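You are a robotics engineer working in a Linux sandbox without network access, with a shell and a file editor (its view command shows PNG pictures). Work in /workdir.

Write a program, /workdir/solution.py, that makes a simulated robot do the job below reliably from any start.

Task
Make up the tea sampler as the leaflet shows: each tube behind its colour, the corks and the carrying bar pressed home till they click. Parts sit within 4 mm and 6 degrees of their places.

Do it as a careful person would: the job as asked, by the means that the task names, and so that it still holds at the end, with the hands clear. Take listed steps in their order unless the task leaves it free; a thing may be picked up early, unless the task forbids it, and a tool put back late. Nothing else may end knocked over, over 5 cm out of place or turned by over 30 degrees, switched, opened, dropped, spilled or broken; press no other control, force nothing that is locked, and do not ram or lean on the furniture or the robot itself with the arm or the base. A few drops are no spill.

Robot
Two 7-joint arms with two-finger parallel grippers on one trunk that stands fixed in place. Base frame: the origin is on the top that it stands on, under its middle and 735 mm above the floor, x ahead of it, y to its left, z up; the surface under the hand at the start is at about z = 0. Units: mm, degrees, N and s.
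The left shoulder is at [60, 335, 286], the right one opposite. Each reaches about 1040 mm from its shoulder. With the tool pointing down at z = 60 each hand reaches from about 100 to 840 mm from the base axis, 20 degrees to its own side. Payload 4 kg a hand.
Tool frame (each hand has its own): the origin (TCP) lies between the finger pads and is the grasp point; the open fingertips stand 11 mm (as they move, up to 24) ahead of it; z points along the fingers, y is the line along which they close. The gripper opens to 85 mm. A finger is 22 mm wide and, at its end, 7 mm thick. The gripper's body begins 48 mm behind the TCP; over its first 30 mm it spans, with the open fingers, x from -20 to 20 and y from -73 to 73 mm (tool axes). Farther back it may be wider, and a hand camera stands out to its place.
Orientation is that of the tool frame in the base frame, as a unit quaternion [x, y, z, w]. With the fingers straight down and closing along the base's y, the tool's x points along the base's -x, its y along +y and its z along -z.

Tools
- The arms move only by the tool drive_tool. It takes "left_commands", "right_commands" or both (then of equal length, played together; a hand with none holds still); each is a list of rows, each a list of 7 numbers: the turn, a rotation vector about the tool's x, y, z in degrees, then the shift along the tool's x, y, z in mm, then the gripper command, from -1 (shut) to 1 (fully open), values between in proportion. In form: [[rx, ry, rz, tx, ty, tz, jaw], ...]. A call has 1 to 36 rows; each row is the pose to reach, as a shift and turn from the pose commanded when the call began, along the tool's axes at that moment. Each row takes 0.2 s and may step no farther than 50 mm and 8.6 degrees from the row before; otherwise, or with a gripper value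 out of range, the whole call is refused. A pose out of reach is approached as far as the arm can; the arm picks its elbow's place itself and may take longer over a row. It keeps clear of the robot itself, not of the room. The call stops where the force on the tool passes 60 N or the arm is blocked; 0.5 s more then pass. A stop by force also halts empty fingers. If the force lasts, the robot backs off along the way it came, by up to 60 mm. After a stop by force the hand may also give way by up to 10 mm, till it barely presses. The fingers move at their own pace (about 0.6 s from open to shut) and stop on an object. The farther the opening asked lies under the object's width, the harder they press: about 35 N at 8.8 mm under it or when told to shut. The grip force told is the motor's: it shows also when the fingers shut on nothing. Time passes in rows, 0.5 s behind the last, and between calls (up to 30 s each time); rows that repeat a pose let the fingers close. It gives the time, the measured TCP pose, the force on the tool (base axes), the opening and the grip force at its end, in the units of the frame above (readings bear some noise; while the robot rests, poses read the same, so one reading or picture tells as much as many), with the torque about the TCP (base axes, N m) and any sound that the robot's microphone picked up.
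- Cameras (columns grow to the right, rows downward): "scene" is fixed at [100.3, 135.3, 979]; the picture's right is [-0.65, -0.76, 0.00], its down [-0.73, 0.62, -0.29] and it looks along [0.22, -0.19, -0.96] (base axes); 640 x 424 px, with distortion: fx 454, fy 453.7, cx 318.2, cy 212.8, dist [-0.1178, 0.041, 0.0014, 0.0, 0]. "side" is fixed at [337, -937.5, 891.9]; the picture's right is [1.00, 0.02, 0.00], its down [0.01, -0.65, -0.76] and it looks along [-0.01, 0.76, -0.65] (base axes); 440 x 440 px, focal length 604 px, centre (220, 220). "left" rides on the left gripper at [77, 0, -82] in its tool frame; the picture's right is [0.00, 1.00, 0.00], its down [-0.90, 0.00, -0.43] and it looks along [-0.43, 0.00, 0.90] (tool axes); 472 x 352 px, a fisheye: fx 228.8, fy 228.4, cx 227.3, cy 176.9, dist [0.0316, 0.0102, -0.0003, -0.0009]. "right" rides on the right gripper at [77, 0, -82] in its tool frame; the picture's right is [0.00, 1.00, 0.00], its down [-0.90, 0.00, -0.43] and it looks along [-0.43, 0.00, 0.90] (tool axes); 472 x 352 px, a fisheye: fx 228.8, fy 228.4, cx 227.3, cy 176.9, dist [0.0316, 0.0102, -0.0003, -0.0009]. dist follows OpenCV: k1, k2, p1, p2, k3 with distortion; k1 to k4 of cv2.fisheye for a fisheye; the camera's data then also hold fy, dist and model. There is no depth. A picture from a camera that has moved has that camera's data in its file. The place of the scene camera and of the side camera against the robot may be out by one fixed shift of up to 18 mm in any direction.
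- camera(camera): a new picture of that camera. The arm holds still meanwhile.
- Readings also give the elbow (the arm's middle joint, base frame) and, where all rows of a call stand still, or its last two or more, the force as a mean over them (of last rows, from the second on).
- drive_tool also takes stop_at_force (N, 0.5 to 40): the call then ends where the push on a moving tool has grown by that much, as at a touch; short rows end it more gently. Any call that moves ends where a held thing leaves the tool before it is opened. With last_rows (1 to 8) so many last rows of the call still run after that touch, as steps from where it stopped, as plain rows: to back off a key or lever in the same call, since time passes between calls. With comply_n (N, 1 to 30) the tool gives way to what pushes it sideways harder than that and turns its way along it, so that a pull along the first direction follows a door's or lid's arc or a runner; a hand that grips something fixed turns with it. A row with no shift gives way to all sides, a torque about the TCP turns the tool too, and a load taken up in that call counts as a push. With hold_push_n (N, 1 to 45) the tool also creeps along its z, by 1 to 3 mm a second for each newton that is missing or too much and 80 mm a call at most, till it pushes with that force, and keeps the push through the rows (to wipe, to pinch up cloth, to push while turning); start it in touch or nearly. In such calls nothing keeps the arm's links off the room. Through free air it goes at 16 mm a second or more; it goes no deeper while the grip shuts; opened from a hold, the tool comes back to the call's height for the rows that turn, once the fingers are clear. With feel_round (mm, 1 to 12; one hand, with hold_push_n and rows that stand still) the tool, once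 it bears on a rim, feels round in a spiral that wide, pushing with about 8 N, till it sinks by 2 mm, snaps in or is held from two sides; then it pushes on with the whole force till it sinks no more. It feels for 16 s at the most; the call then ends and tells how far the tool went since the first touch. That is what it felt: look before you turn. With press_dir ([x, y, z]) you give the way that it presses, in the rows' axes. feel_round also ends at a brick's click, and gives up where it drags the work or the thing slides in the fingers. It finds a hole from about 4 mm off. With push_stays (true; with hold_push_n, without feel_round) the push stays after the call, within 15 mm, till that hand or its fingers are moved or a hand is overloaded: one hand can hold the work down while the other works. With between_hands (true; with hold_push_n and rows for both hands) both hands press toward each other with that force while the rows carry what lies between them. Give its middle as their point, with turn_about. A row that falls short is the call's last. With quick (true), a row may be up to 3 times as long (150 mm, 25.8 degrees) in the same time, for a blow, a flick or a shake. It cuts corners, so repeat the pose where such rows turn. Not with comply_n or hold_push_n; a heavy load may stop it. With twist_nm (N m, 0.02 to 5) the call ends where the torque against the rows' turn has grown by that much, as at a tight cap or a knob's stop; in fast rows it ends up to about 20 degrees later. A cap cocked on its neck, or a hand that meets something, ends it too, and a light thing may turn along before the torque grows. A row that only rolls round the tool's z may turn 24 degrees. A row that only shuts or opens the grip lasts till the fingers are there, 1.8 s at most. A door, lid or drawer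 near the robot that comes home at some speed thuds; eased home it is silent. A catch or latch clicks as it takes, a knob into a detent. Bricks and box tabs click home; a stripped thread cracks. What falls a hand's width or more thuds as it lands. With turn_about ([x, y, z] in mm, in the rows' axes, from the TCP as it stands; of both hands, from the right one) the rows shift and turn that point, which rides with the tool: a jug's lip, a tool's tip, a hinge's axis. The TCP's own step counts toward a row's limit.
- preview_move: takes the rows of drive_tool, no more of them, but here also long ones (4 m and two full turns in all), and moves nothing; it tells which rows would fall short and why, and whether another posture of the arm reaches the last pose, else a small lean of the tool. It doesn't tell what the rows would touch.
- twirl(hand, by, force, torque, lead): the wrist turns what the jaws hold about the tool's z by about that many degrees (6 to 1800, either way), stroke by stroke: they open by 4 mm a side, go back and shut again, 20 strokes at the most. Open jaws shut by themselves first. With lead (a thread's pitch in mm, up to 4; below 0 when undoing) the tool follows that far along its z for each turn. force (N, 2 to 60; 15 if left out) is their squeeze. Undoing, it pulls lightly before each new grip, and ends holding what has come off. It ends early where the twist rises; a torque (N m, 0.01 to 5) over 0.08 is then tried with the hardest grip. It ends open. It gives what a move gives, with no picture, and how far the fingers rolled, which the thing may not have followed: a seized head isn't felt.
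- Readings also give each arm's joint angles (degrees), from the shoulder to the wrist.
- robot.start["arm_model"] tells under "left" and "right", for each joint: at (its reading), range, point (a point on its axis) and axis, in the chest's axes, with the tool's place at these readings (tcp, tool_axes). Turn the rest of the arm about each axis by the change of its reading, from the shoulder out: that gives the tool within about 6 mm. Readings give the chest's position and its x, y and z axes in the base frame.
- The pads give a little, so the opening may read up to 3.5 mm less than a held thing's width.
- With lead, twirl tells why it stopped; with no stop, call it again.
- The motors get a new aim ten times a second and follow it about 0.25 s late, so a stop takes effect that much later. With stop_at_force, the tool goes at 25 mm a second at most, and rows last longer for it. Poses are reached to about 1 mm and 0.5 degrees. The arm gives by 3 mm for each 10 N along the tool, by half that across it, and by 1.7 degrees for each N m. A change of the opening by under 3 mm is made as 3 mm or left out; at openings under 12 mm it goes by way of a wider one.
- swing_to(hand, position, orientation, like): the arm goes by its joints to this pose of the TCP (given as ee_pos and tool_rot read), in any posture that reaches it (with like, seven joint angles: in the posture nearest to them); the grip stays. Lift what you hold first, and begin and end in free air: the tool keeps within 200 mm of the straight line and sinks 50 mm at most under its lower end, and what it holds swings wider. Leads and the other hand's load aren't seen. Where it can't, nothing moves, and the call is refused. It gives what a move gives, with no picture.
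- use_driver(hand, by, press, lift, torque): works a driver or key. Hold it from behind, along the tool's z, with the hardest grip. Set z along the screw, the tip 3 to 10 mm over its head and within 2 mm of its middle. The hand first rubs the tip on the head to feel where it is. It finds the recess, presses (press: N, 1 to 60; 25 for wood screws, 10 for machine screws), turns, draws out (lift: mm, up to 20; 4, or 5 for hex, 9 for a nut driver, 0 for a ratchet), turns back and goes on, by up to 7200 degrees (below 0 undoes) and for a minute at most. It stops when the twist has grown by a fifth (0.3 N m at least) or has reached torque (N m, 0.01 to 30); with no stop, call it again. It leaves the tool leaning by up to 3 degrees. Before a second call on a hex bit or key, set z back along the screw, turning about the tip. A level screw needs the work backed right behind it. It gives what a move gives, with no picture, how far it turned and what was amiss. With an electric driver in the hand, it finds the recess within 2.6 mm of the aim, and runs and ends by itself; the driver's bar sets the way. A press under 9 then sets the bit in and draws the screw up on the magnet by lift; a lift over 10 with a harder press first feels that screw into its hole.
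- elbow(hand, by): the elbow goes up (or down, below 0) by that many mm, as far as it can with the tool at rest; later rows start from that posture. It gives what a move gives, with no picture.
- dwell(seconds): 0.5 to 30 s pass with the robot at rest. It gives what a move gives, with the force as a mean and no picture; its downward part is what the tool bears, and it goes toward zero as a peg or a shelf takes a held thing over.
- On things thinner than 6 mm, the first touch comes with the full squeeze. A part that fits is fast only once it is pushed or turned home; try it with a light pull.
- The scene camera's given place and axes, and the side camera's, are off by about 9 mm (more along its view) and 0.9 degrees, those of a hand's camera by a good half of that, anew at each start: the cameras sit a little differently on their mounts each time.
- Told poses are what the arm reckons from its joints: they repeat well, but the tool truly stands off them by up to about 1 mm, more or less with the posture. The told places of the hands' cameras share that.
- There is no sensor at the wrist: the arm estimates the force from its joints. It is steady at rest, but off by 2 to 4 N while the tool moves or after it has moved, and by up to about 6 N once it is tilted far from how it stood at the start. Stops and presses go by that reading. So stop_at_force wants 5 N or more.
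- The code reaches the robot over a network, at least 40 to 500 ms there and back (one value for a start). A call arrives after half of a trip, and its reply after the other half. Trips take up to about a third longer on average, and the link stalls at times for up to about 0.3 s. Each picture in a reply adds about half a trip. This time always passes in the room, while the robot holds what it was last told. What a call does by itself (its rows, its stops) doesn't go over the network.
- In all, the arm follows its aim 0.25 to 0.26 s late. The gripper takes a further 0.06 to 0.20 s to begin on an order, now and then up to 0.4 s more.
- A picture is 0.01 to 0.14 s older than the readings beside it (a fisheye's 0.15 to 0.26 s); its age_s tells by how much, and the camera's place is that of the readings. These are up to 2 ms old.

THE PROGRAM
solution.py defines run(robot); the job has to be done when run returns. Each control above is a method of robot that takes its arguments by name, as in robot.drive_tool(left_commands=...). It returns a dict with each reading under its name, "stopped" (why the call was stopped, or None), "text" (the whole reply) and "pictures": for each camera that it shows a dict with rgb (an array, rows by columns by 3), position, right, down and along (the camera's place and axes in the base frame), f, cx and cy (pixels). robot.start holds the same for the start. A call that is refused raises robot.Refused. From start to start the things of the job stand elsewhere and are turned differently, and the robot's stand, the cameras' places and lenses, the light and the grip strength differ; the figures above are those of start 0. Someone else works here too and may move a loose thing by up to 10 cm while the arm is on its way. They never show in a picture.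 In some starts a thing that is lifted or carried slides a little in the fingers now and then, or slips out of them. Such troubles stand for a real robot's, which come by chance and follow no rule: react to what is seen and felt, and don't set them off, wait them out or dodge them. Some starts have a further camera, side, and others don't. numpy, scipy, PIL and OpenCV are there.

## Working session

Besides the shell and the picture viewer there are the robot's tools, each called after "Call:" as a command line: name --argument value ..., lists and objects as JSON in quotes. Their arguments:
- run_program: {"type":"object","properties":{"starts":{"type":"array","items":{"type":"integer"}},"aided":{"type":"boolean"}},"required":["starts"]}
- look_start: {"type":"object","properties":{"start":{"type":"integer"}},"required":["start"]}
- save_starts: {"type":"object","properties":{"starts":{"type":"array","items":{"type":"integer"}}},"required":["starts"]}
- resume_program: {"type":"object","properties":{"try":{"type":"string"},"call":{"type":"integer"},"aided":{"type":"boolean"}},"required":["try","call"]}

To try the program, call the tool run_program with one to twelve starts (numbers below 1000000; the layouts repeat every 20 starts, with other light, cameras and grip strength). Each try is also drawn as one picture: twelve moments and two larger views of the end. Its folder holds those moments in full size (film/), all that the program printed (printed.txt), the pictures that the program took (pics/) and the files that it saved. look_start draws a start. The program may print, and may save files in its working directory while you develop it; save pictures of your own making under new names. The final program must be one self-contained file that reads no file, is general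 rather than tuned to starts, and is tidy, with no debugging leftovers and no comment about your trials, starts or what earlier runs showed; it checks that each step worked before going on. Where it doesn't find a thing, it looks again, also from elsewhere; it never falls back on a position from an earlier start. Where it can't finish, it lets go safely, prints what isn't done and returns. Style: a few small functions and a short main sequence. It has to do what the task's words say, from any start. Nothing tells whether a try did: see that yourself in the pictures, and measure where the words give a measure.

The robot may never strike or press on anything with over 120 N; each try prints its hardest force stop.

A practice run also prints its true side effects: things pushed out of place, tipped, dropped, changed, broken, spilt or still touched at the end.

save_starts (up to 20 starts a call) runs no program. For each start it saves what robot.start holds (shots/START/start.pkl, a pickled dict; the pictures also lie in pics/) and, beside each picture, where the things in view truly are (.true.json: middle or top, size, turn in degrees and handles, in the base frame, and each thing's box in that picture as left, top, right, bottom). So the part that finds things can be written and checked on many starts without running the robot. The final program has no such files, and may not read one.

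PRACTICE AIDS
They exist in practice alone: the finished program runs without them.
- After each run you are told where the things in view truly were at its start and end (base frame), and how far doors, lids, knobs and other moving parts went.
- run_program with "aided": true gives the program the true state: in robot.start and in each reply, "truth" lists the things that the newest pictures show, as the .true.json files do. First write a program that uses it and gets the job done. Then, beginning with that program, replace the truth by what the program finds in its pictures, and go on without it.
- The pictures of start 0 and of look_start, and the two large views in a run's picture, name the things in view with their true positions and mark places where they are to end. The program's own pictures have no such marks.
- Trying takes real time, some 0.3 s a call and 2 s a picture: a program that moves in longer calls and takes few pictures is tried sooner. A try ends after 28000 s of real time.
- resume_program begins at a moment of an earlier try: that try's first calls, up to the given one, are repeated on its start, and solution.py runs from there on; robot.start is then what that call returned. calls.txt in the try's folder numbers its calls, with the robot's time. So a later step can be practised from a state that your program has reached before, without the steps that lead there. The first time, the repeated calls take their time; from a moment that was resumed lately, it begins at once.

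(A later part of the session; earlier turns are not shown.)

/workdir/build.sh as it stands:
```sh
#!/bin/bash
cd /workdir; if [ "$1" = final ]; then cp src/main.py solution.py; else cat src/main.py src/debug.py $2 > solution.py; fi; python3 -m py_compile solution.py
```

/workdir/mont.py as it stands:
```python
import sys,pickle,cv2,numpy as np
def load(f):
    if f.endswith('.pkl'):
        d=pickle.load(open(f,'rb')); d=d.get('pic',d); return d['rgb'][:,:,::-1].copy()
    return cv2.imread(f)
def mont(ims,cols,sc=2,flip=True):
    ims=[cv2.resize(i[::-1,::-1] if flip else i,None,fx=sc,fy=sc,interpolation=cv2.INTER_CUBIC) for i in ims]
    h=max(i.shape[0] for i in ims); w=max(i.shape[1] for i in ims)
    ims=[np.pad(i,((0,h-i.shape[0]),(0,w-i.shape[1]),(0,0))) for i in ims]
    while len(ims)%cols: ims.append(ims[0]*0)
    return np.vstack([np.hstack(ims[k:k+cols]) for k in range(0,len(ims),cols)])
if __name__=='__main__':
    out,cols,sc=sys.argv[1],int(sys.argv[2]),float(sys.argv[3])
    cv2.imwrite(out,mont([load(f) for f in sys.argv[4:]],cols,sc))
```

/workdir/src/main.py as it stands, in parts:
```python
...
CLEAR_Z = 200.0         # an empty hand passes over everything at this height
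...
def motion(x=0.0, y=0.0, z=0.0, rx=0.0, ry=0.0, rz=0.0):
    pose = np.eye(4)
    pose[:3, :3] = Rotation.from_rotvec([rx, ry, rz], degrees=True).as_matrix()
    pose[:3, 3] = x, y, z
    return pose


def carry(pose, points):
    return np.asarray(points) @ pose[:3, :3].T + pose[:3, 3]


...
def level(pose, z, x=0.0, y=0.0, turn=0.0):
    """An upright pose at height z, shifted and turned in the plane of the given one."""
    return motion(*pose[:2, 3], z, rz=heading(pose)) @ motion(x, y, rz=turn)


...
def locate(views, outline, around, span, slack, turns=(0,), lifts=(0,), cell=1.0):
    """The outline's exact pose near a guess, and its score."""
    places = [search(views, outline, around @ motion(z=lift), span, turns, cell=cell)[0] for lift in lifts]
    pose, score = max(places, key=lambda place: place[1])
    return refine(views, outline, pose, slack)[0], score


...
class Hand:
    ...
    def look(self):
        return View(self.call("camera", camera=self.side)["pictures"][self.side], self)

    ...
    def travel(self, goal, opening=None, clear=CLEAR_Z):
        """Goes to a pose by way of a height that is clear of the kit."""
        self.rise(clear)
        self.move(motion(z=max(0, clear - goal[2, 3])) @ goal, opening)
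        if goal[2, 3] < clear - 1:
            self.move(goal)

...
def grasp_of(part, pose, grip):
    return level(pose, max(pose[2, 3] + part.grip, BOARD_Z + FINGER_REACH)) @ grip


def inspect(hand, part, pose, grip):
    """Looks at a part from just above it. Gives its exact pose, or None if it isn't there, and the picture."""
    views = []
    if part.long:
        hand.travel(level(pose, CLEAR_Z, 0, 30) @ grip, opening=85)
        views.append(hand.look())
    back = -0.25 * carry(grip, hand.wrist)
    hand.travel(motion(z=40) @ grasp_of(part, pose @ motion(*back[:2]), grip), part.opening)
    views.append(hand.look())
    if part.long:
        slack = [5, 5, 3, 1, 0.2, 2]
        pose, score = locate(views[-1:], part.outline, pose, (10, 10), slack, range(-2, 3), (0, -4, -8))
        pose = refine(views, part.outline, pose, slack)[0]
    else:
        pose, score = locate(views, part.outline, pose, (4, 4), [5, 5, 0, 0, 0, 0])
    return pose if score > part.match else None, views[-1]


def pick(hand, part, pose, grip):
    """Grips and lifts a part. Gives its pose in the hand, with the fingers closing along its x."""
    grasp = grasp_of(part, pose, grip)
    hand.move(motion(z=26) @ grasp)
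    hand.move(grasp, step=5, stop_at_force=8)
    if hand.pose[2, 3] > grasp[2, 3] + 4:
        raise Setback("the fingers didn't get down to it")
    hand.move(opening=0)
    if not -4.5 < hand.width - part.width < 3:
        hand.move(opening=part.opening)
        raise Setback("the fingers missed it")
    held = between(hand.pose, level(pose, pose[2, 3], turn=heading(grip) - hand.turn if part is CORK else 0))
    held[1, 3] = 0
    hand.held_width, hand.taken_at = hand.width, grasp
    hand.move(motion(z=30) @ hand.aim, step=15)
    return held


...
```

View /workdir/runs/012_start0/film.png

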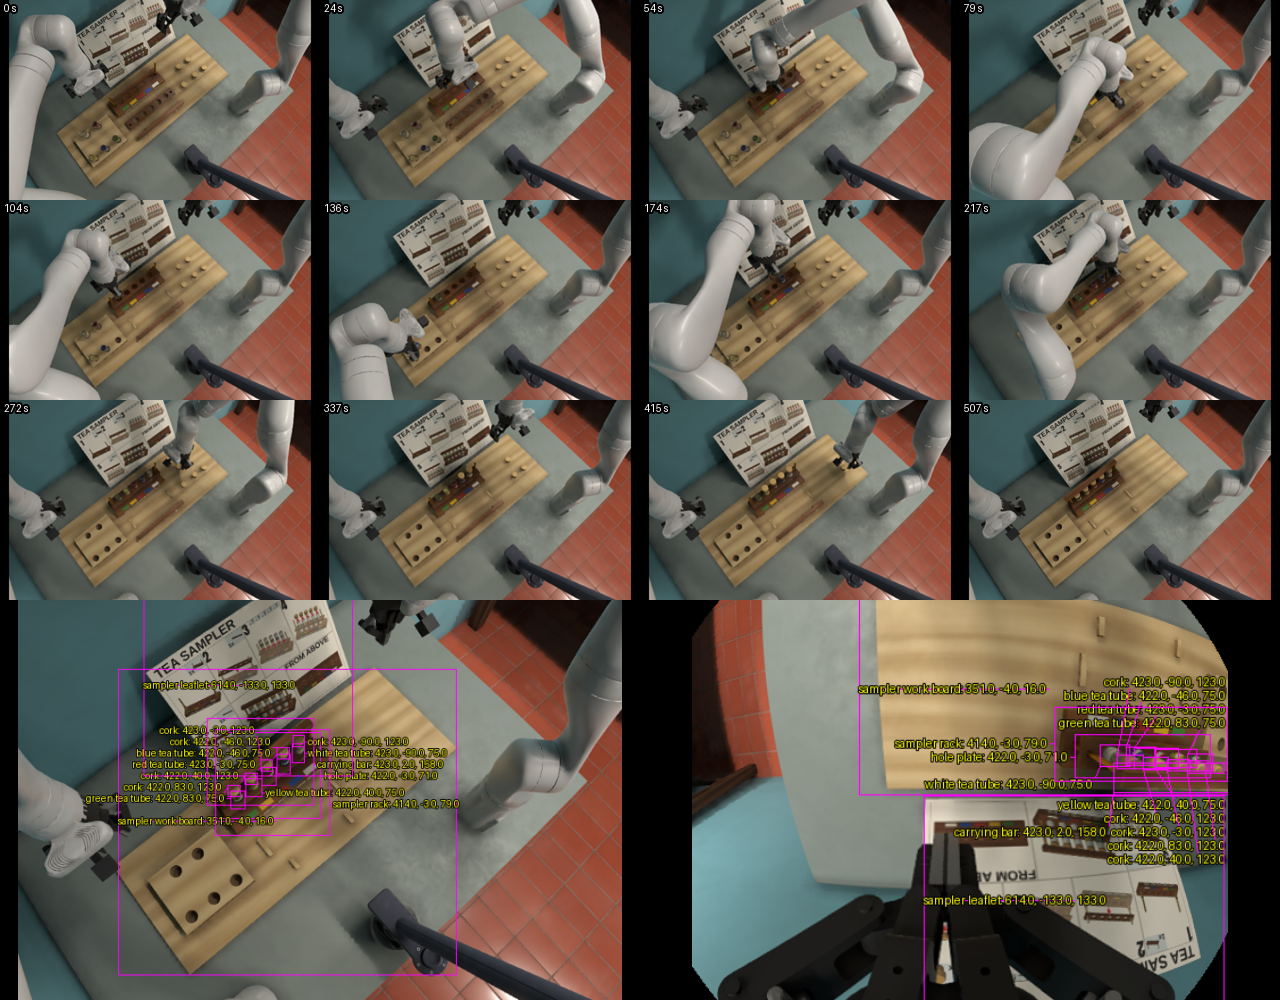

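```bash
cd /workdir && python3 mont.py v/a.png 3 1.4 runs/012_start0/07[1-6]*.pkl; grep -n "bar_outline\|plate_outline\|see_held [hc]a\|see_held h\|lower [hc]a\|lower h" runs/012_start*/log.txt | cut -c1-260; grep -B2 -A2 "073_r_insp" runs/012_start0/log.txt | cut -c1-200;  tail -40 runs/012_start8/log.txt | cut -c1-260
```

```text
runs/012_start0/log.txt:36:    locate plate_outline [311.35  -4.4   24.22  -0.03  -0.01  -0.13] score 0.81 d [ 0.14 -0.43 -0.78 -0.03 -0.01 -0.01] TRUE hole plate d [ 0.35 -0.4  -0.78] yaw -90.0 tilt 0
runs/012_start0/log.txt:46:    locate plate_outline [291.27  -4.17 190.9   -0.2   -0.06  -0.21] score 0.71 d [ 0.36 -0.11 -0.02 -0.45 -0.   -0.04] TRUE hole plate d [ 0.27 -0.17 -1.1 ] yaw -90.0 tilt 0
runs/012_start0/log.txt:47:    see_held hole plate slid [ 0.36 -0.11 -0.02 -0.45  0.   -0.04]
runs/012_start0/log.txt:51:    lower hole plate True off [ 0.54  0.3  -1.  ] clicked False
runs/012_start0/log.txt:58:    locate plate_outline [421.39  -3.78  75.     0.     0.    -0.15] score 0.76 d [ 0.23  0.35  0.    0.    0.   -0.  ] TRUE hole plate d [0.39 0.22 0.  ] yaw -90.0 tilt 0
runs/012_start0/log.txt:458:    locate bar_outline [240.84 -12.56  27.58  -0.51   0.    -0.11] score 0.82 d [ 0.25 -9.04 -6.42 -0.51 -0.    0.06] TRUE carrying bar d [-0.16 -8.56 -6.42] yaw -90.0 tilt 0
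runs/012_start0/log.txt:468:    locate bar_outline [420.85  -4.8  188.07   1.54  -0.08  -0.35] score 0.52 d [-0.65  0.   -2.97  1.55 -0.   -0.37] TRUE carrying bar d [-0.15 -4.8  -9.93] yaw -90.0 tilt 0
runs/012_start0/log.txt:469:    see_held carrying bar slid [-0.65 -0.   -2.97  1.55 -0.   -0.37]
runs/012_start0/log.txt:473:    lower carrying bar True off [0.15 0.98 1.18] clicked False
runs/012_start0/log.txt:486:    locate bar_outline [422.36  -1.61 155.5    0.     0.    -0.14] score 0.62 d [0.81 2.04 0.   0.   0.   0.  ] TRUE sampler rack d [8.36 2.39 6.5 ] yaw -90.0 tilt 0
runs/012_start8/log.txt:36:    locate plate_outline [260.95  63.51  24.2    0.07   0.01   9.15] score 0.77 d [-0.12 -0.17 -0.8   0.08  0.01  0.17] TRUE hole plate d [-0.05  0.51 -0.8 ] yaw 99.0 tilt 0
runs/012_start8/log.txt:46:    locate plate_outline [241.33  47.16 191.15   0.    -0.07  -0.04] score 0.77 d [ 0.13 -0.02  0.42  0.   -0.   -0.12] TRUE hole plate d [ 0.33  0.16 -0.85] yaw 90.0 tilt 1
runs/012_start8/log.txt:47:    see_held hole plate slid [ 0.13 -0.02  0.42  0.    0.   -0.12]
runs/012_start8/log.txt:51:    lower hole plate True off [ 0.2   0.31 -0.35] clicked False
runs/012_start8/log.txt:58:    locate plate_outline [371.08  46.97  75.     0.     0.    -0.04] score 0.77 d [ 0.37  0.32  0.    0.    0.   -0.  ] TRUE hole plate d [-0.92  0.97  0.  ] yaw 90.0 tilt 0
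runs/012_start8/log.txt:459:    locate bar_outline [190.17  39.64  29.66   0.01  -0.    -0.05] score 0.78 d [ 0.08 -7.55 -4.34  0.01 -0.    0.02] TRUE carrying bar d [-0.83 -6.36 -4.34] yaw -90.0 tilt 0
runs/012_start8/log.txt:469:    locate bar_outline [371.07  47.04 195.74   0.    -0.03  -0.19] score 0.54 d [ 0.25  0.    4.7   0.05 -0.   -0.02] TRUE carrying bar d [ 0.07 -5.96 -1.26] yaw -90.0 tilt 0
runs/012_start8/log.txt:470:    see_held carrying bar slid [ 0.25 -0.    4.7   0.05 -0.   -0.02]
runs/012_start8/log.txt:475:    locate bar_outline [371.33  46.64 164.25   0.06   0.02  -0.23] score 0.52 d [-0.04  0.   -0.29  0.06 -0.   -0.03] TRUE carrying bar d [ 0.33 -6.36 -1.75] yaw -90.0 tilt 0
runs/012_start8/log.txt:476:    see_held carrying bar slid [-0.04  0.   -0.29  0.06  0.   -0.03]
runs/012_start8/log.txt:478:    lower carrying bar True off [-0.44 -6.67  0.44] clicked False
runs/012_start8/log.txt:491:    locate bar_outline [371.04  45.64 155.5    0.     0.    -0.07] score 0.72 d [-0.15 -1.66  0.    0.    0.    0.  ] TRUE carrying bar d [ 0.04 -0.36 -0.5 ] yaw -90.0 tilt 0
    choose_grip turn -90 tilt -0 reach 384
#298 452.9 r inspect   [240.2, 26.2, 200.2] F [1.8, -0.3, 0.0] w 85.2 0.1 el [ 185 -234  676] j 40 22 -31 104 13 58 13 
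#299 PIC 073_r_inspect
#300 454.8 r inspect   [240.3, -3.9, 200.1] F [3.1, 1.5, -0.3] w 32.0 0.1 el [ 172 -257  685] j 36 19 -32 108 12 56 17 
#301 456.3 r inspect   [240.3, -4.1, 83.1] F [0.8, 1.7, -1.2] w 32.0 0.0 el [ 223 -189  647] j 42 31 -25 118 22 35 8 
    pick carrying bar held [ 0.05  0.   -9.17 -0.13  0.13 89.82]
#308 424.6 r line_up   [189.8, 39.8, 200.4] F [2.7, -0.5, 0.1] w 17.9 28.9 el [ 129 -214  685] j 62 19 -12 105 5 56 15 
#309 426.4 r line_up   [370.8, 47.1, 200.2] F [0.0, -1.4, -0.5] w 17.9 29.1 el [ 209 -183  651] j 46 30 -7 87 4 63 36 
#310 PIC 075_r_line_up
    look_at_rack rack [371.02  47.21  -0.01] share 0.99
    locate bar_outline [371.07  47.04 195.74   0.    -0.03  -0.19] score 0.54 d [ 0.25  0.    4.7   0.05 -0.   -0.02] TRUE carrying bar d [ 0.07 -5.96 -1.26] yaw -90.0 tilt 0
    see_held carrying bar slid [ 0.25 -0.    4.7   0.05 -0.   -0.02]
#311 427.7 r lower   [370.5, 47.3, 200.0] F [0.1, -1.4, -0.6] w 17.9 28.4 el [ 209 -183  651] j 46 30 -7 87 4 63 36 
#312 428.7 r lower   [370.6, 46.5, 180.3] F [0.4, 1.2, -2.0] w 17.9 28.8 el [ 215 -177  646] j 46 31 -7 89 4 60 36 
#313 430.4 r lower  {'stop_at_force': 8} [371.1, 46.7, 169.0] F [1.7, -1.3, -0.3] w 17.9 28.4 el [ 218 -174  643] j 46 32 -7 90 4 58 36 ['stopped in row 6 (right hand): touch']
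#314 PIC 076_r_lower
    locate bar_outline [371.33  46.64 164.25   0.06   0.02  -0.23] score 0.52 d [-0.04  0.   -0.29  0.06 -0.   -0.03] TRUE carrying bar d [ 0.33 -6.36 -1.75] yaw -90.0 tilt 0
    see_held carrying bar slid [-0.04  0.   -0.29  0.06  0.   -0.03]
#315 444.7 r lower  {'hold_push_n': 10, 'feel_round': 4} [370.3, 40.6, 160.4] F [0.8, -1.0, 0.6] w 17.9 28.8 el [ 221 -176  643] j 45 32 -8 92 5 56 36 ['the right tool went since the first touch: [-0.8, -6.6, -8.7]', 'stopped in row 6 (right hand): it sank and
    lower carrying bar True off [-0.44 -6.67  0.44] clicked False
#316 446.5 r press  {'hold_push_n': 12} [370.8, 40.6, 159.8] F [-1.5, -4.4, 10.8] w 17.9 29.2 el [ 221 -176  643] j 45 32 -8 92 5 56 36 
#317 448.2 r press  {'hold_push_n': 18} [370.8, 40.7, 159.6] F [-1.7, -6.1, 17.6] w 17.9 28.9 el [ 220 -177  643] j 45 32 -8 92 5 56 36 
#318 450.0 r press  {'hold_push_n': 24} [370.9, 40.8, 159.5] F [-3.0, -8.3, 25.0] w 17.9 28.9 el [ 220 -177  644] j 45 32 -8 92 5 56 36 
#319 451.8 r press  {'hold_push_n': 30} [371.2, 40.9, 159.5] F [-4.1, -9.5, 30.4] w 17.9 29.1 el [ 220 -177  644] j 45 32 -8 92 5 56 36 
#320 453.6 r press  {'hold_push_n': 38} [371.6, 41.0, 159.5] F [-5.4, -11.4, 37.8] w 17.9 28.5 el [ 220 -177  644] j 45 32 -8 92 5 55 36 
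    press False
#321 455.9 r fit_one   [371.3, 41.0, 160.3] F [1.3, -1.5, -1.1] w 34.7 0.1 el [ 220 -178  644] j 45 32 -8 92 5 56 36 
#322 456.9 r is_in_place   [370.6, 40.9, 178.4] F [-0.5, -0.2, 0.4] w 34.7 0.2 el [ 216 -182  648] j 45 31 -8 90 5 59 36 
#323 457.8 r is_in_place swing_to  [370.6, 41.2, 200.4] F [0.9, 1.1, -0.8] w 34.7 0.0 el [ 216 -194  652] j 42 30 -12 88 7 63 34 
#324 458.8 r is_in_place   [371.3, 47.1, 230.2] F [1.5, -1.4, -1.1] w 34.7 0.1 el [ 211 -199  656] j 42 29 -12 84 6 68 35 
#325 PIC 077_r_is_in_place
    look_at_rack rack [371.2   47.3   -0.07] share 0.99
    locate bar_outline [371.04  45.64 155.5    0.     0.    -0.07] score 0.72 d [-0.15 -1.66  0.    0.    0.    0.  ] TRUE carrying bar d [ 0.04 -0.36 -0.5 ] yaw -90.0 tilt 0
    is_in_place carrying bar 0 True
#326 459.9 r tamp   [371.0, 47.5, 199.6] F [1.5, -2.0, -0.1] w 0.0 23.3 el [ 219 -191  650] j 43 30 -12 87 7 63 34 
#327 460.9 r tamp   [371.2, 47.2, 198.5] F [1.6, -1.3, -0.2] w 0.0 23.2 el [ 219 -191  650] j 43 30 -12 87 7 63 34 
#328 463.4 r tamp  {'stop_at_force': 8} [371.3, 47.7, 180.4] F [0.4, -0.4, 0.9] w 0.0 19.1 el [ 225 -185  645] j 43 32 -12 89 7 60 33 ['stopped in row 9 (right hand): touch']
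#329 465.1 r press  {'hold_push_n': 12} [371.7, 48.0, 180.2] F [-1.3, -1.1, 11.9] w 0.0 18.5 el [ 225 -185  645] j 43 32 -12 89 7 60 33 
#330 466.9 r press  {'hold_push_n': 18} [371.6, 48.1, 180.1] F [-1.1, -1.9, 17.2] w 0.0 18.3 el [ 224 -185  645] j 43 32 -12 89 7 60 33 
#331 468.7 r press  {'hold_push_n': 24} [371.4, 48.1, 179.0] F [-3.5, -4.7, 24.8] w 0.0 18.9 el [ 225 -185  645] j 43 32 -12 89 7 60 33 ['heard: snap']
    press True
#332 469.6 r park   [371.4, 46.6, 186.2] F [1.2, -0.6, -1.5] w 0.0 23.5 el [ 224 -188  646] j 42 31 -12 88 7 61 33 
#333 470.5 r park swing_to  [371.1, 46.2, 200.3] F [2.5, -1.2, -0.7] w 0.0 23.2 el [ 219 -192  650] j 42 30 -12 87 7 63 34 
#334 473.9 r park   [370.6, -252.7, 300.5] F [2.1, -0.1, -0.6] w 0.0 23.5 el [  86 -344  706] j -16 4 -32 104 2 72 163 
PRINT The tea sampler is made up.
```

View /workdir/v/a.png

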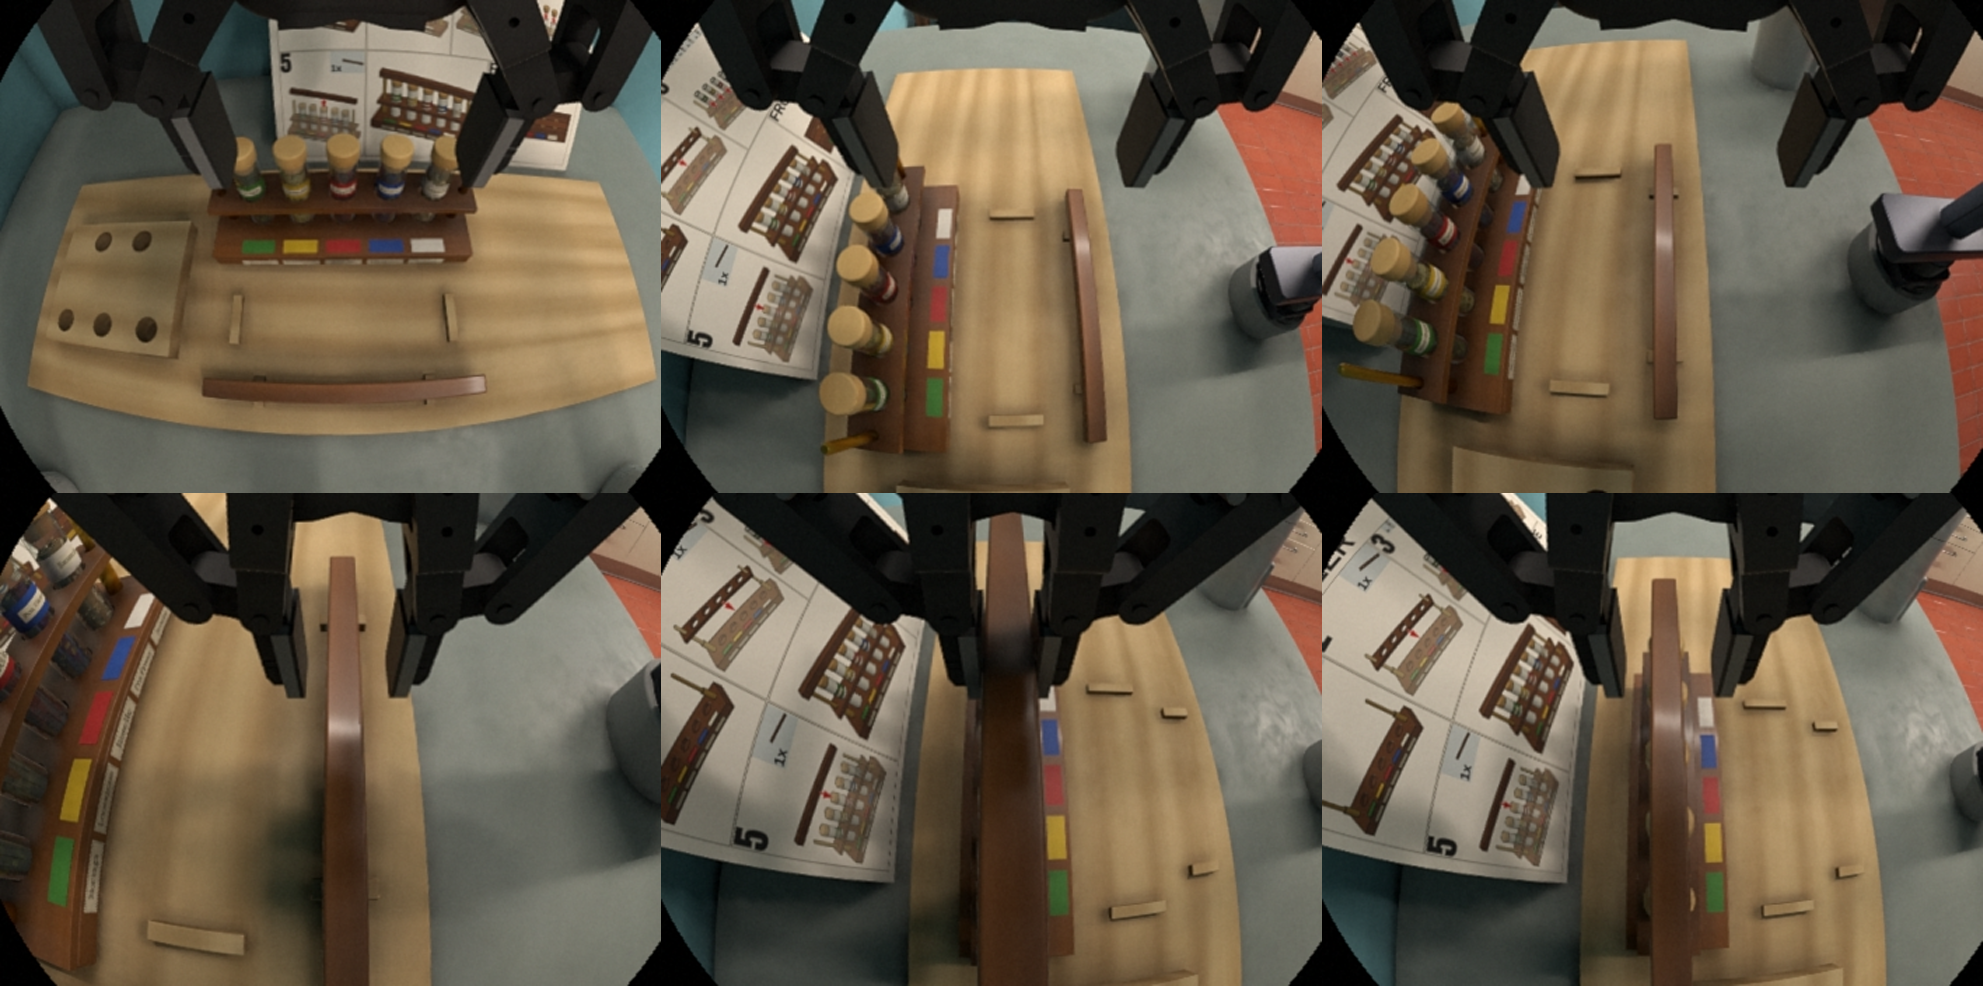

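```bash
cd /workdir && python3 - <<'E'
s=open('src/main.py').read()
old=s[s.index('def inspect('):s.index('def pick(')]
new='''def inspect(hand, part, pose, grip):
    """Looks at a part from just above it. Gives its exact pose, or None if it isn't there, and the picture."""
    if part.long:
        views = []
        for y, z in ((0, CLEAR_Z), (25, pose[2, 3] + 55)):
            hand.travel(level(pose, z, 0, y) @ grip, part.opening, clear=z)
            views.append(hand.look())
        pose, score = locate(views, part.outline, pose, (10, 10), [5, 5, 3, 1, 0.2, 2], range(-2, 3), (0, -4, -8))
    else:
        back = -0.25 * carry(grip, hand.wrist)
        hand.travel(motion(z=40) @ grasp_of(part, pose @ motion(*back[:2]), grip), part.opening)
        views = [hand.look()]
        pose, score = locate(views, part.outline, pose, (4, 4), [5, 5, 0, 0, 0, 0])
    return pose if score > part.match else None, views[-1]


'''
s=s.replace(old,new)
open('src/main.py','w').write(s)
E
./build.sh dev; grep -v "^#" runs/012_start8/log.txt | grep -v "labels_outline" | sed -n '62,140p' | cut -c1-220
```

```text
    look_at_rack rack [370.57  46.29  -0.01] share 0.84
    locate tube_outline [370.21 -40.27 122.     0.     0.    -0.01] score 0.51 d [-0.35 -0.56  0.    0.    0.   -0.  ] TRUE white tea tube d [ 0.21 -0.27  0.  ] yaw -84.0 tilt 0
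    slot_by_colour -86.0 [0.05 0.74 0.59 0.58 0.44]
    is_in_place tube -86.0 True
    search (240,366):0.46 (246,305):0.25 (344,268):0.25 (330,331):0.22 (377,183):0.21 (246,253):0.20 (293,164):0.19 (351,182):0.18 (378,206):0.18 (324,204):0.18 (268,159):0.17 (389,162):0.17
    choose_grip turn 60 tilt 10 reach 253
    locate tube_outline [241.13 365.82 104.     0.     0.    -0.01] score 0.43 d [ 1.52 -0.49  0.    0.    0.   -0.  ] TRUE yellow tea tube d [ 0.13 -0.18  0.  ] yaw -90.0 tilt 0
    slot_by_colour 43.0 [0.44 1.12 0.62 0.06 0.48]
    pick tube held [  0.54   0.    -0.82   5.29  -9.01 -59.98]
    look_at_rack rack [370.7   46.26   0.  ] share 1.00
    locate tube_outline [370.18  89.94 199.91   0.01  -0.05  -0.07] score 0.44 d [ 0.09  0.    1.21  0.   -0.   -0.  ] TRUE yellow tea tube d [ 0.18 -0.06  0.91] yaw -88.0 tilt 1
    see_held tube slid [ 0.09 -0.    1.21  0.    0.   -0.  ]
    lower tube True off [0.09 0.08 1.31] clicked False
    look_at_rack rack [370.62  46.16  -0.1 ] share 0.91
    locate tube_outline [370.37  88.45 122.     0.     0.    -0.1 ] score 0.53 d [-0.32 -0.71  0.    0.    0.   -0.  ] TRUE yellow tea tube d [-0.63  0.45  0.  ] yaw -86.0 tilt 0
    slot_by_colour 43.0 [0.72 1.4  0.64 0.16 0.64]
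    is_in_place tube 43.0 True
    search (252,-154):0.93 (331,-183):0.92 (332,-243):0.86 (252,-213):0.86 (250,-273):0.75 (333,-70):0.34 (196,-75):0.33 (263,-254):0.31 (247,-179):0.28 (256,-91):0.27 (393,-84):0.26 (364,-77):0.26
    choose_grip turn -90 tilt -0 reach 272
    locate cork_outline [ 250.76 -153.34   35.      0.      0.     -0.04] score 0.68 d [-0.82  0.93  0.    0.    0.   -0.  ] TRUE cork d [-0.24  0.66  0.  ] yaw -90.0 tilt 0
    pick cork held [ -0.48   0.   -10.3    0.13   0.    89.88]
    look_at_rack rack [371.21  46.9   -0.05] share 1.00
    locate cork_outline [369.34 -39.44 190.14   0.01  -0.03  -0.09] score 0.32 d [-0.35  0.    0.54  0.    0.    0.  ] TRUE cork d [-0.66  0.56  0.14] yaw -90.0 tilt 1
    see_held cork slid [-0.35 -0.    0.54  0.   -0.   -0.  ]
    lower cork True off [-0.99  1.06  1.74] clicked False
    press True
    look_at_rack rack [371.11  46.67  -0.04] share 0.99
    locate cork_outline [370.19 -39.69 136.     0.     0.    -0.04] score 0.85 d [-0.87 -0.36  0.    0.    0.   -0.  ] TRUE cork d [-0.81  0.31  0.  ] yaw -90.0 tilt 0
    is_in_place cork -86.0 True
    search (331,-184):0.94 (251,-214):0.90 (331,-244):0.88 (251,-274):0.79 (264,-254):0.39 (195,-75):0.36 (332,-70):0.31 (392,-78):0.29 (256,-92):0.27 (247,-238):0.26 (282,-67):0.23 (257,-50):0.23
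    choose_grip turn -90 tilt -0 reach 318
    locate cork_outline [ 331.46 -183.06   35.      0.      0.     -0.04] score 0.67 d [ 0.49  1.25  0.    0.    0.   -0.  ] TRUE cork d [0.46 0.94 0.  ] yaw -90.0 tilt 0
    pick cork held [-0.07  0.   -9.7   0.13  0.13 89.96]
    look_at_rack rack [370.91  46.83  -0.04] share 0.96
    locate cork_outline [370.65   3.95 190.46   0.09  -0.04  -0.09] score 0.39 d [ 0.04  0.    0.56  0.    0.   -0.  ] TRUE cork d [-0.35  0.95  0.46] yaw -90.0 tilt 1
    see_held cork slid [ 0.04  0.    0.56  0.   -0.   -0.  ]
    lower cork True off [0.07 0.54 1.86] clicked False
    press True
    look_at_rack rack [370.99  46.79  -0.03] share 0.97
    locate cork_outline [369.98   3.9  136.     0.     0.    -0.03] score 0.96 d [-0.98  0.11  0.    0.    0.   -0.  ] TRUE cork d [-0.02 -0.1   0.  ] yaw -90.0 tilt 0
    is_in_place cork -43.0 True
    search (252,-214):0.90 (331,-244):0.86 (251,-274):0.80 (265,-256):0.37 (195,-75):0.35 (333,-70):0.30 (358,-86):0.28 (255,-91):0.27 (401,-80):0.27 (255,-50):0.27 (246,-238):0.23 (281,-68):0.22
    choose_grip turn -30 tilt 5 reach 250
    locate cork_outline [ 250.52 -213.52   35.      0.      0.     -0.03] score 0.56 d [-1.32  0.63  0.    0.    0.   -0.  ] TRUE cork d [-0.48  0.48  0.  ] yaw -90.0 tilt 0
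    pick cork held [ 1.32  0.   -9.32 -4.01 -4.15 89.95]
    look_at_rack rack [370.65  47.04  -0.02] share 1.00
    locate cork_outline [370.83  47.33 190.9    0.01  -0.15   0.09] score 0.32 d [-0.07  0.    0.9  -0.   -0.   -0.  ] TRUE cork d [-0.17  1.33 -0.1 ] yaw -150.0 tilt 1
    see_held cork slid [-0.07  0.    0.9   0.   -0.   -0.  ]
    lower cork True off [0.47 0.69 2.  ] clicked False
    press True
    look_at_rack rack [370.83  46.93  -0.02] share 1.00
    locate cork_outline [370.83  46.2  136.     0.     0.    -0.02] score 0.93 d [ 0.   -0.73  0.    0.    0.    0.  ] TRUE cork d [-0.17  0.2   0.  ] yaw -150.0 tilt 0
    is_in_place cork 0.0 True
    search (332,-244):0.87 (251,-274):0.81 (265,-256):0.39 (196,-80):0.36 (333,-71):0.32 (255,-92):0.27 (394,-83):0.27 (368,-78):0.26 (255,-49):0.24 (330,-48):0.24 (423,-323):0.22 (418,-75):0.21
    choose_grip turn -90 tilt -0 reach 295
    locate cork_outline [ 331.43 -243.85   35.      0.      0.     -0.02] score 0.66 d [-0.32  0.21  0.    0.    0.    0.  ] TRUE cork d [0.43 0.15 0.  ] yaw -90.0 tilt 0
    pick cork held [ -0.05   0.   -10.1    0.     0.    89.82]
    look_at_rack rack [370.83  47.16  -0.04] share 1.00
    locate cork_outline [370.84  90.06 190.02   0.05  -0.02  -0.12] score 0.40 d [-0.06  0.    0.22  0.   -0.   -0.  ] TRUE cork d [-0.16  0.06  0.02] yaw -90.0 tilt 1
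    see_held cork slid [-0.06 -0.    0.22 -0.    0.   -0.  ]
    lower cork True off [ 0.38 -0.22  1.02] clicked False
    press True
    look_at_rack rack [370.78  47.17  -0.06] share 0.95
    locate cork_outline [370.44  89.42 136.     0.     0.    -0.06] score 0.91 d [-0.38 -0.76  0.    0.    0.    0.  ] TRUE cork d [-0.56  0.42  0.  ] yaw -90.0 tilt 0
    is_in_place cork 43.0 True
    search (250,-274):0.79 (265,-256):0.37 (196,-80):0.37 (331,-81):0.31 (254,-92):0.27 (379,-78):0.27 (255,-50):0.26 (231,-61):0.23 (286,-68):0.22 (362,-111):0.22 (408,-78):0.21 (357,-85):0.20
    choose_grip turn -60 tilt 20 reach 250
    locate cork_outline [ 251.47 -273.74   35.      0.      0.     -0.06] score 0.69 d [ 1.02 -0.03  0.    0.    0.    0.  ] TRUE cork d [0.47 0.26 0.  ] yaw -90.0 tilt 0
    pick cork held [  3.43   0.    -9.39 -15.67 -15.53  89.17]
    look_at_rack rack [370.23  47.27  -0.03] share 1.00
    locate cork_outline [370.61 133.68 190.65   0.07  -0.03  -0.12] score 0.32 d [ 0.19  0.    0.35  0.   -0.   -0.  ] TRUE cork d [-0.39  0.68 -0.35] yaw -120.0 tilt 1
    see_held cork slid [ 0.19  0.    0.35 -0.   -0.   -0.  ]
    lower cork True off [1.79 1.76 2.85] clicked False
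    press True
    look_at_rack rack [370.6   46.97  -0.07] share 0.85
    locate cork_outline [369.8  132.66 136.     0.     0.    -0.07] score 0.86 d [-0.9  -0.31  0.    0.    0.    0.  ] TRUE cork d [-0.2   0.66  0.  ] yaw -118.0 tilt 0
    is_in_place cork 86.0 True
    search (190,47):0.84 (330,41):0.67 (330,73):0.63 (189,25):0.57
    choose_grip turn -90 tilt -0 reach 410
```

Call:
run_program --starts '[0,5,9,11,16,6]' --aided true

```text
start 0: the program ran to its end; ended at 487 s after 323 calls; force stops 0; side effects: none; picture: runs/013_start0/film.png
truly, at the start (base frame, mm): hole plate middle [311.0, -4.0, 21.0], turned -90.0 degrees; green tea tube middle [291.0, 196.0, 57.0], turned -90.0 degrees; yellow tea tube middle [291.0, 316.0, 57.0], turned -90.0 degrees; red tea tube middle [391.0, 226.0, 57.0], turned -90.0 degrees; blue tea tube middle [291.0, 256.0, 57.0], turned -90.0 degrees; white tea tube middle [391.0, 286.0, 57.0], turned -90.0 degrees; cork middle [297.0, -191.0, 22.0], turned 29.0 degrees; cork middle [301.0, -264.0, 22.0], turned -90.0 degrees; cork middle [301.0, -324.0, 22.0], turned -90.0 degrees; cork middle [381.0, -234.0, 22.0], turned -90.0 degrees; cork middle [381.0, -294.0, 22.0], turned -90.0 degrees; carrying bar middle [241.0, -4.0, 26.0], turned -90.0 degrees; sampler rack middle [413.0, -4.0, 79.0], turned -90.0 degrees; sampler work board middle [351.0, -4.0, 16.0], turned -90.0 degrees; sampler leaflet middle [614.0, -133.0, 133.0], turned -90.0 degrees
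truly, at the end (base frame, mm): hole plate middle [421.0, -4.0, 71.0], turned -90.0 degrees; green tea tube middle [421.0, 82.0, 75.0], turned -90.0 degrees; yellow tea tube middle [421.0, 39.0, 75.0], turned -90.0 degrees; red tea tube middle [421.0, -4.0, 75.0], turned -90.0 degrees; blue tea tube middle [422.0, -47.0, 75.0], turned -90.0 degrees; white tea tube middle [422.0, -90.0, 75.0], turned -90.0 degrees; cork middle [422.0, -90.0, 123.0], turned 29.0 degrees; cork middle [421.0, -4.0, 123.0], turned -90.0 degrees; cork middle [421.0, 82.0, 123.0], turned -90.0 degrees; cork middle [422.0, -47.0, 123.0], turned -46.0 degrees; cork middle [421.0, 39.0, 123.0], turned -90.0 degrees; carrying bar middle [421.0, -4.0, 147.0], turned -90.0 degrees; sampler leaflet middle [614.0, -133.0, 133.0], turned -90.0 degrees; sampler work board middle [351.0, -4.0, 16.0], turned -90.0 degrees; sampler rack middle [414.0, -4.0, 79.0], turned -90.0 degrees
The tea sampler is made up.

start 5: the program ran to its end; ended at 548 s after 325 calls; force stops 0; side effects: none; picture: runs/013_start5/film.png
truly, at the start (base frame, mm): hole plate middle [330.0, 9.0, 18.0], turned -89.0 degrees; green tea tube middle [291.0, 246.0, 57.0], turned -90.0 degrees; yellow tea tube middle [291.0, 366.0, 57.0], turned -90.0 degrees; red tea tube middle [391.0, 276.0, 57.0], turned -90.0 degrees; blue tea tube middle [291.0, 306.0, 57.0], turned -90.0 degrees; white tea tube middle [391.0, 336.0, 57.0], turned -90.0 degrees; cork middle [292.0, -160.0, 22.0], turned 127.0 degrees; cork middle [301.0, -214.0, 22.0], turned -90.0 degrees; cork middle [283.0, -269.0, 22.0], turned 51.0 degrees; cork middle [381.0, -184.0, 22.0], turned -90.0 degrees; cork middle [381.0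, -244.0, 22.0], turned -90.0 degrees; carrying bar middle [241.0, 46.0, 26.0], turned -90.0 degrees; sampler work board middle [351.0, 46.0, 16.0], turned -90.0 degrees; sampler rack middle [414.0, 46.0, 79.0], turned -90.0 degrees; sampler leaflet middle [623.0, -84.0, 133.0], turned -89.0 degrees
truly, at the end (base frame, mm): hole plate middle [421.0, 47.0, 71.0], turned -90.0 degrees; green tea tube middle [422.0, 133.0, 75.0], turned -97.0 degrees; yellow tea tube middle [421.0, 89.0, 75.0], turned -90.0 degrees; red tea tube middle [422.0, 46.0, 75.0], turned -90.0 degrees; blue tea tube middle [421.0, 3.0, 75.0], turned -90.0 degrees; white tea tube middle [421.0, -40.0, 75.0], turned -90.0 degrees; cork middle [422.0, 46.0, 123.0], turned 119.0 degrees; cork middle [421.0, 3.0, 123.0], turned -90.0 degrees; cork middle [422.0, 133.0, 123.0], turned 21.0 degrees; cork middle [421.0, -40.0, 123.0], turned -90.0 degrees; cork middle [421.0, 89.0, 123.0], turned -90.0 degrees; carrying bar middle [421.0, 46.0, 147.0], turned -90.0 degrees; sampler leaflet middle [623.0, -84.0, 133.0], turned -89.0 degrees; sampler work board middle [351.0, 46.0, 16.0], turned -90.0 degrees; sampler rack middle [414.0, 46.0, 79.0], turned -90.0 degrees
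The tea sampler is made up.

start 9: the program ran to its end; ended at 387 s after 289 calls; force stops 0; side effects: none; picture: runs/013_start9/film.png
truly, at the start (base frame, mm): hole plate middle [261.0, 46.0, 21.0], turned -90.0 degrees; green tea tube middle [241.0, 246.0, 57.0], turned -90.0 degrees; yellow tea tube middle [241.0, 366.0, 57.0], turned -90.0 degrees; red tea tube middle [341.0, 276.0, 57.0], turned -90.0 degrees; blue tea tube middle [241.0, 306.0, 57.0], turned -90.0 degrees; white tea tube middle [341.0, 336.0, 57.0], turned -90.0 degrees; cork middle [251.0, -154.0, 22.0], turned -90.0 degrees; cork middle [259.0, -214.0, 22.0], turned -33.0 degrees; cork middle [251.0, -274.0, 22.0], turned -90.0 degrees; cork middle [331.0, -184.0, 22.0], turned -90.0 degrees; cork middle [341.0, -235.0, 22.0], turned -87.0 degrees; carrying bar middle [191.0, 46.0, 26.0], turned -90.0 degrees; sampler leaflet middle [566.0, -74.0, 133.0], turned -90.0 degrees; sampler rack middle [364.0, 46.0, 79.0], turned -90.0 degrees; sampler work board middle [301.0, 46.0, 16.0], turned -90.0 degrees
truly, at the end (base frame, mm): hole plate middle [372.0, 46.0, 71.0], turned -90.0 degrees; green tea tube middle [371.0, 131.0, 75.0], turned -79.0 degrees; yellow tea tube middle [371.0, 89.0, 75.0], turned -90.0 degrees; red tea tube middle [372.0, 45.0, 75.0], turned -90.0 degrees; blue tea tube middle [371.0, 3.0, 75.0], turned -90.0 degrees; white tea tube middle [372.0, -40.0, 75.0], turned -79.0 degrees; cork middle [228.0, -262.0, 22.0], turned 56.0 degrees; cork middle [259.0, -214.0, 22.0], turned -33.0 degrees; cork middle [251.0, -274.0, 22.0], turned -90.0 degrees; cork middle [371.0, -54.0, 132.0], turned 16.0 degrees; cork middle [349.0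, -226.0, 23.0], turned -28.0 degrees; carrying bar middle [191.0, 46.0, 26.0], turned -90.0 degrees; sampler rack middle [364.0, 46.0, 79.0], turned -90.0 degrees; sampler leaflet middle [566.0, -74.0, 133.0], turned -90.0 degrees; sampler work board middle [301.0, 46.0, 16.0], turned -90.0 degrees
cork: the right arm fell short
cork: the right arm fell short
cork: the right arm fell short
Stopped (it slipped from the fingers). Not done: cork, carrying bar.

start 11: the program ran to its end; ended at 538 s after 321 calls; force stops 0; side effects: none; picture: runs/013_start11/film.png
truly, at the start (base frame, mm): hole plate middle [263.0, 13.0, 21.0], turned -92.0 degrees; green tea tube middle [241.0, 196.0, 57.0], turned -90.0 degrees; yellow tea tube middle [241.0, 316.0, 57.0], turned -90.0 degrees; red tea tube middle [341.0, 226.0, 57.0], turned -90.0 degrees; blue tea tube middle [241.0, 256.0, 57.0], turned -90.0 degrees; white tea tube middle [341.0, 286.0, 57.0], turned -90.0 degrees; cork middle [236.0, -194.0, 22.0], turned -42.0 degrees; cork middle [251.0, -264.0, 22.0], turned -90.0 degrees; cork middle [251.0, -324.0, 22.0], turned -90.0 degrees; cork middle [331.0, -234.0, 22.0], turned -90.0 degrees; cork middle [331.0, -294.0, 22.0], turned -90.0 degrees; carrying bar middle [191.0, -4.0, 26.0], turned -90.0 degrees; sampler leaflet middle [574.0, -116.0, 133.0], turned -92.0 degrees; sampler rack middle [363.0, -4.0, 79.0], turned -90.0 degrees; sampler work board middle [301.0, -4.0, 16.0], turned -90.0 degrees
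truly, at the end (base frame, mm): hole plate middle [372.0, -4.0, 71.0], turned -90.0 degrees; green tea tube middle [372.0, 82.0, 75.0], turned -80.0 degrees; yellow tea tube middle [372.0, 39.0, 75.0], turned -90.0 degrees; red tea tube middle [371.0, -4.0, 75.0], turned -90.0 degrees; blue tea tube middle [372.0, -47.0, 75.0], turned -81.0 degrees; white tea tube middle [372.0, -91.0, 75.0], turned -90.0 degrees; cork middle [372.0, -47.0, 123.0], turned -102.0 degrees; cork middle [372.0, 39.0, 123.0], turned -151.0 degrees; cork middle [372.0, 82.0, 123.0], turned -119.0 degrees; cork middle [372.0, -91.0, 123.0], turned -90.0 degrees; cork middle [371.0, -4.0, 123.0], turned -90.0 degrees; carrying bar middle [371.0, -4.0, 147.0], turned -90.0 degrees; sampler leaflet middle [574.0, -116.0, 133.0], turned -92.0 degrees; sampler work board middle [301.0, -4.0, 16.0], turned -90.0 degrees; sampler rack middle [364.0, -4.0, 79.0], turned -90.0 degrees
The tea sampler is made up.

start 16: the program ran to its end; ended at 19 s after 8 calls; force stops 0; side effects: none; picture: runs/013_start16/film.png
truly, at the start (base frame, mm): hole plate middle [311.0, -104.0, 21.0], turned -90.0 degrees; green tea tube middle [291.0, 96.0, 57.0], turned -90.0 degrees; yellow tea tube middle [291.0, 216.0, 57.0], turned -90.0 degrees; red tea tube middle [391.0, 126.0, 57.0], turned -90.0 degrees; blue tea tube middle [291.0, 156.0, 57.0], turned -90.0 degrees; white tea tube middle [391.0, 186.0, 57.0], turned -90.0 degrees; cork middle [297.0, -316.0, 22.0], turned 103.0 degrees; cork middle [301.0, -364.0, 22.0], turned -90.0 degrees; cork middle [301.0, -424.0, 22.0], turned -90.0 degrees; cork middle [381.0, -334.0, 22.0], turned -90.0 degrees; cork middle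 [381.0, -394.0, 22.0], turned -90.0 degrees; carrying bar middle [241.0, -104.0, 26.0], turned -90.0 degrees; sampler leaflet middle [616.0, -224.0, 133.0], turned -90.0 degrees; sampler rack middle [413.0, -104.0, 79.0], turned -90.0 degrees; sampler work board middle [351.0, -104.0, 16.0], turned -90.0 degrees
truly, at the end (base frame, mm): hole plate middle [311.0, -104.0, 21.0], turned -90.0 degrees; green tea tube middle [291.0, 96.0, 57.0], turned -90.0 degrees; yellow tea tube middle [291.0, 216.0, 57.0], turned -90.0 degrees; red tea tube middle [391.0, 126.0, 57.0], turned -90.0 degrees; blue tea tube middle [291.0, 156.0, 57.0], turned -90.0 degrees; white tea tube middle [391.0, 186.0, 57.0], turned -90.0 degrees; cork middle [297.0, -316.0, 22.0], turned 103.0 degrees; cork middle [301.0, -364.0, 22.0], turned -90.0 degrees; cork middle [301.0, -424.0, 22.0], turned -90.0 degrees; cork middle [381.0, -334.0, 22.0], turned -90.0 degrees; cork middle [381.0, -394.0, 22.0], turned -90.0 degrees; carrying bar middle [241.0, -104.0, 26.0], turned -90.0 degrees; sampler rack middle [413.0, -104.0, 79.0], turned -90.0 degrees; sampler work board middle [351.0, -104.0, 16.0], turned -90.0 degrees; sampler leaflet middle [616.0, -224.0, 133.0], turned -90.0 degrees
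Stopped (the right arm fell short). Not done: hole plate, tube, cork, carrying bar.

start 6: the program ran to its end; ended at 16 s after 8 calls; force stops 0; side effects: none; picture: runs/013_start6/film.png
truly, at the start (base frame, mm): hole plate middle [311.0, -54.0, 21.0], turned -90.0 degrees; green tea tube middle [291.0, 146.0, 57.0], turned -90.0 degrees; yellow tea tube middle [291.0, 266.0, 57.0], turned -90.0 degrees; red tea tube middle [391.0, 176.0, 57.0], turned -90.0 degrees; blue tea tube middle [291.0, 206.0, 57.0], turned -90.0 degrees; white tea tube middle [391.0, 236.0, 57.0], turned -90.0 degrees; cork middle [301.0, -254.0, 22.0], turned -90.0 degrees; cork middle [316.0, -316.0, 22.0], turned -94.0 degrees; cork middle [301.0, -374.0, 22.0], turned -90.0 degrees; cork middle [378.0, -295.0, 22.0], turned 24.0 degrees; cork middle [381.0, -344.0, 22.0], turned -90.0 degrees; carrying bar middle [241.0, -54.0, 26.0], turned -90.0 degrees; sampler rack middle [413.0, -54.0, 79.0], turned -90.0 degrees; sampler work board middle [351.0, -54.0, 16.0], turned -90.0 degrees; sampler leaflet middle [622.0, -205.0, 133.0], turned -91.0 degrees
truly, at the end (base frame, mm): hole plate middle [311.0, -54.0, 21.0], turned -90.0 degrees; green tea tube middle [291.0, 146.0, 57.0], turned -90.0 degrees; yellow tea tube middle [291.0, 266.0, 57.0], turned -90.0 degrees; red tea tube middle [391.0, 176.0, 57.0], turned -90.0 degrees; blue tea tube middle [291.0, 206.0, 57.0], turned -90.0 degrees; white tea tube middle [391.0, 236.0, 57.0], turned -90.0 degrees; cork middle [301.0, -254.0, 22.0], turned -90.0 degrees; cork middle [316.0, -316.0, 22.0], turned -94.0 degrees; cork middle [301.0, -374.0, 22.0], turned -90.0 degrees; cork middle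 [378.0, -295.0, 22.0], turned 24.0 degrees; cork middle [381.0, -344.0, 22.0], turned -90.0 degrees; carrying bar middle [241.0, -54.0, 26.0], turned -90.0 degrees; sampler rack middle [413.0, -54.0, 79.0], turned -90.0 degrees; sampler work board middle [351.0, -54.0, 16.0], turned -90.0 degrees; sampler leaflet middle [622.0, -205.0, 133.0], turned -91.0 degrees
Stopped (the right arm fell short). Not done: hole plate, tube, cork, carrying bar.
```

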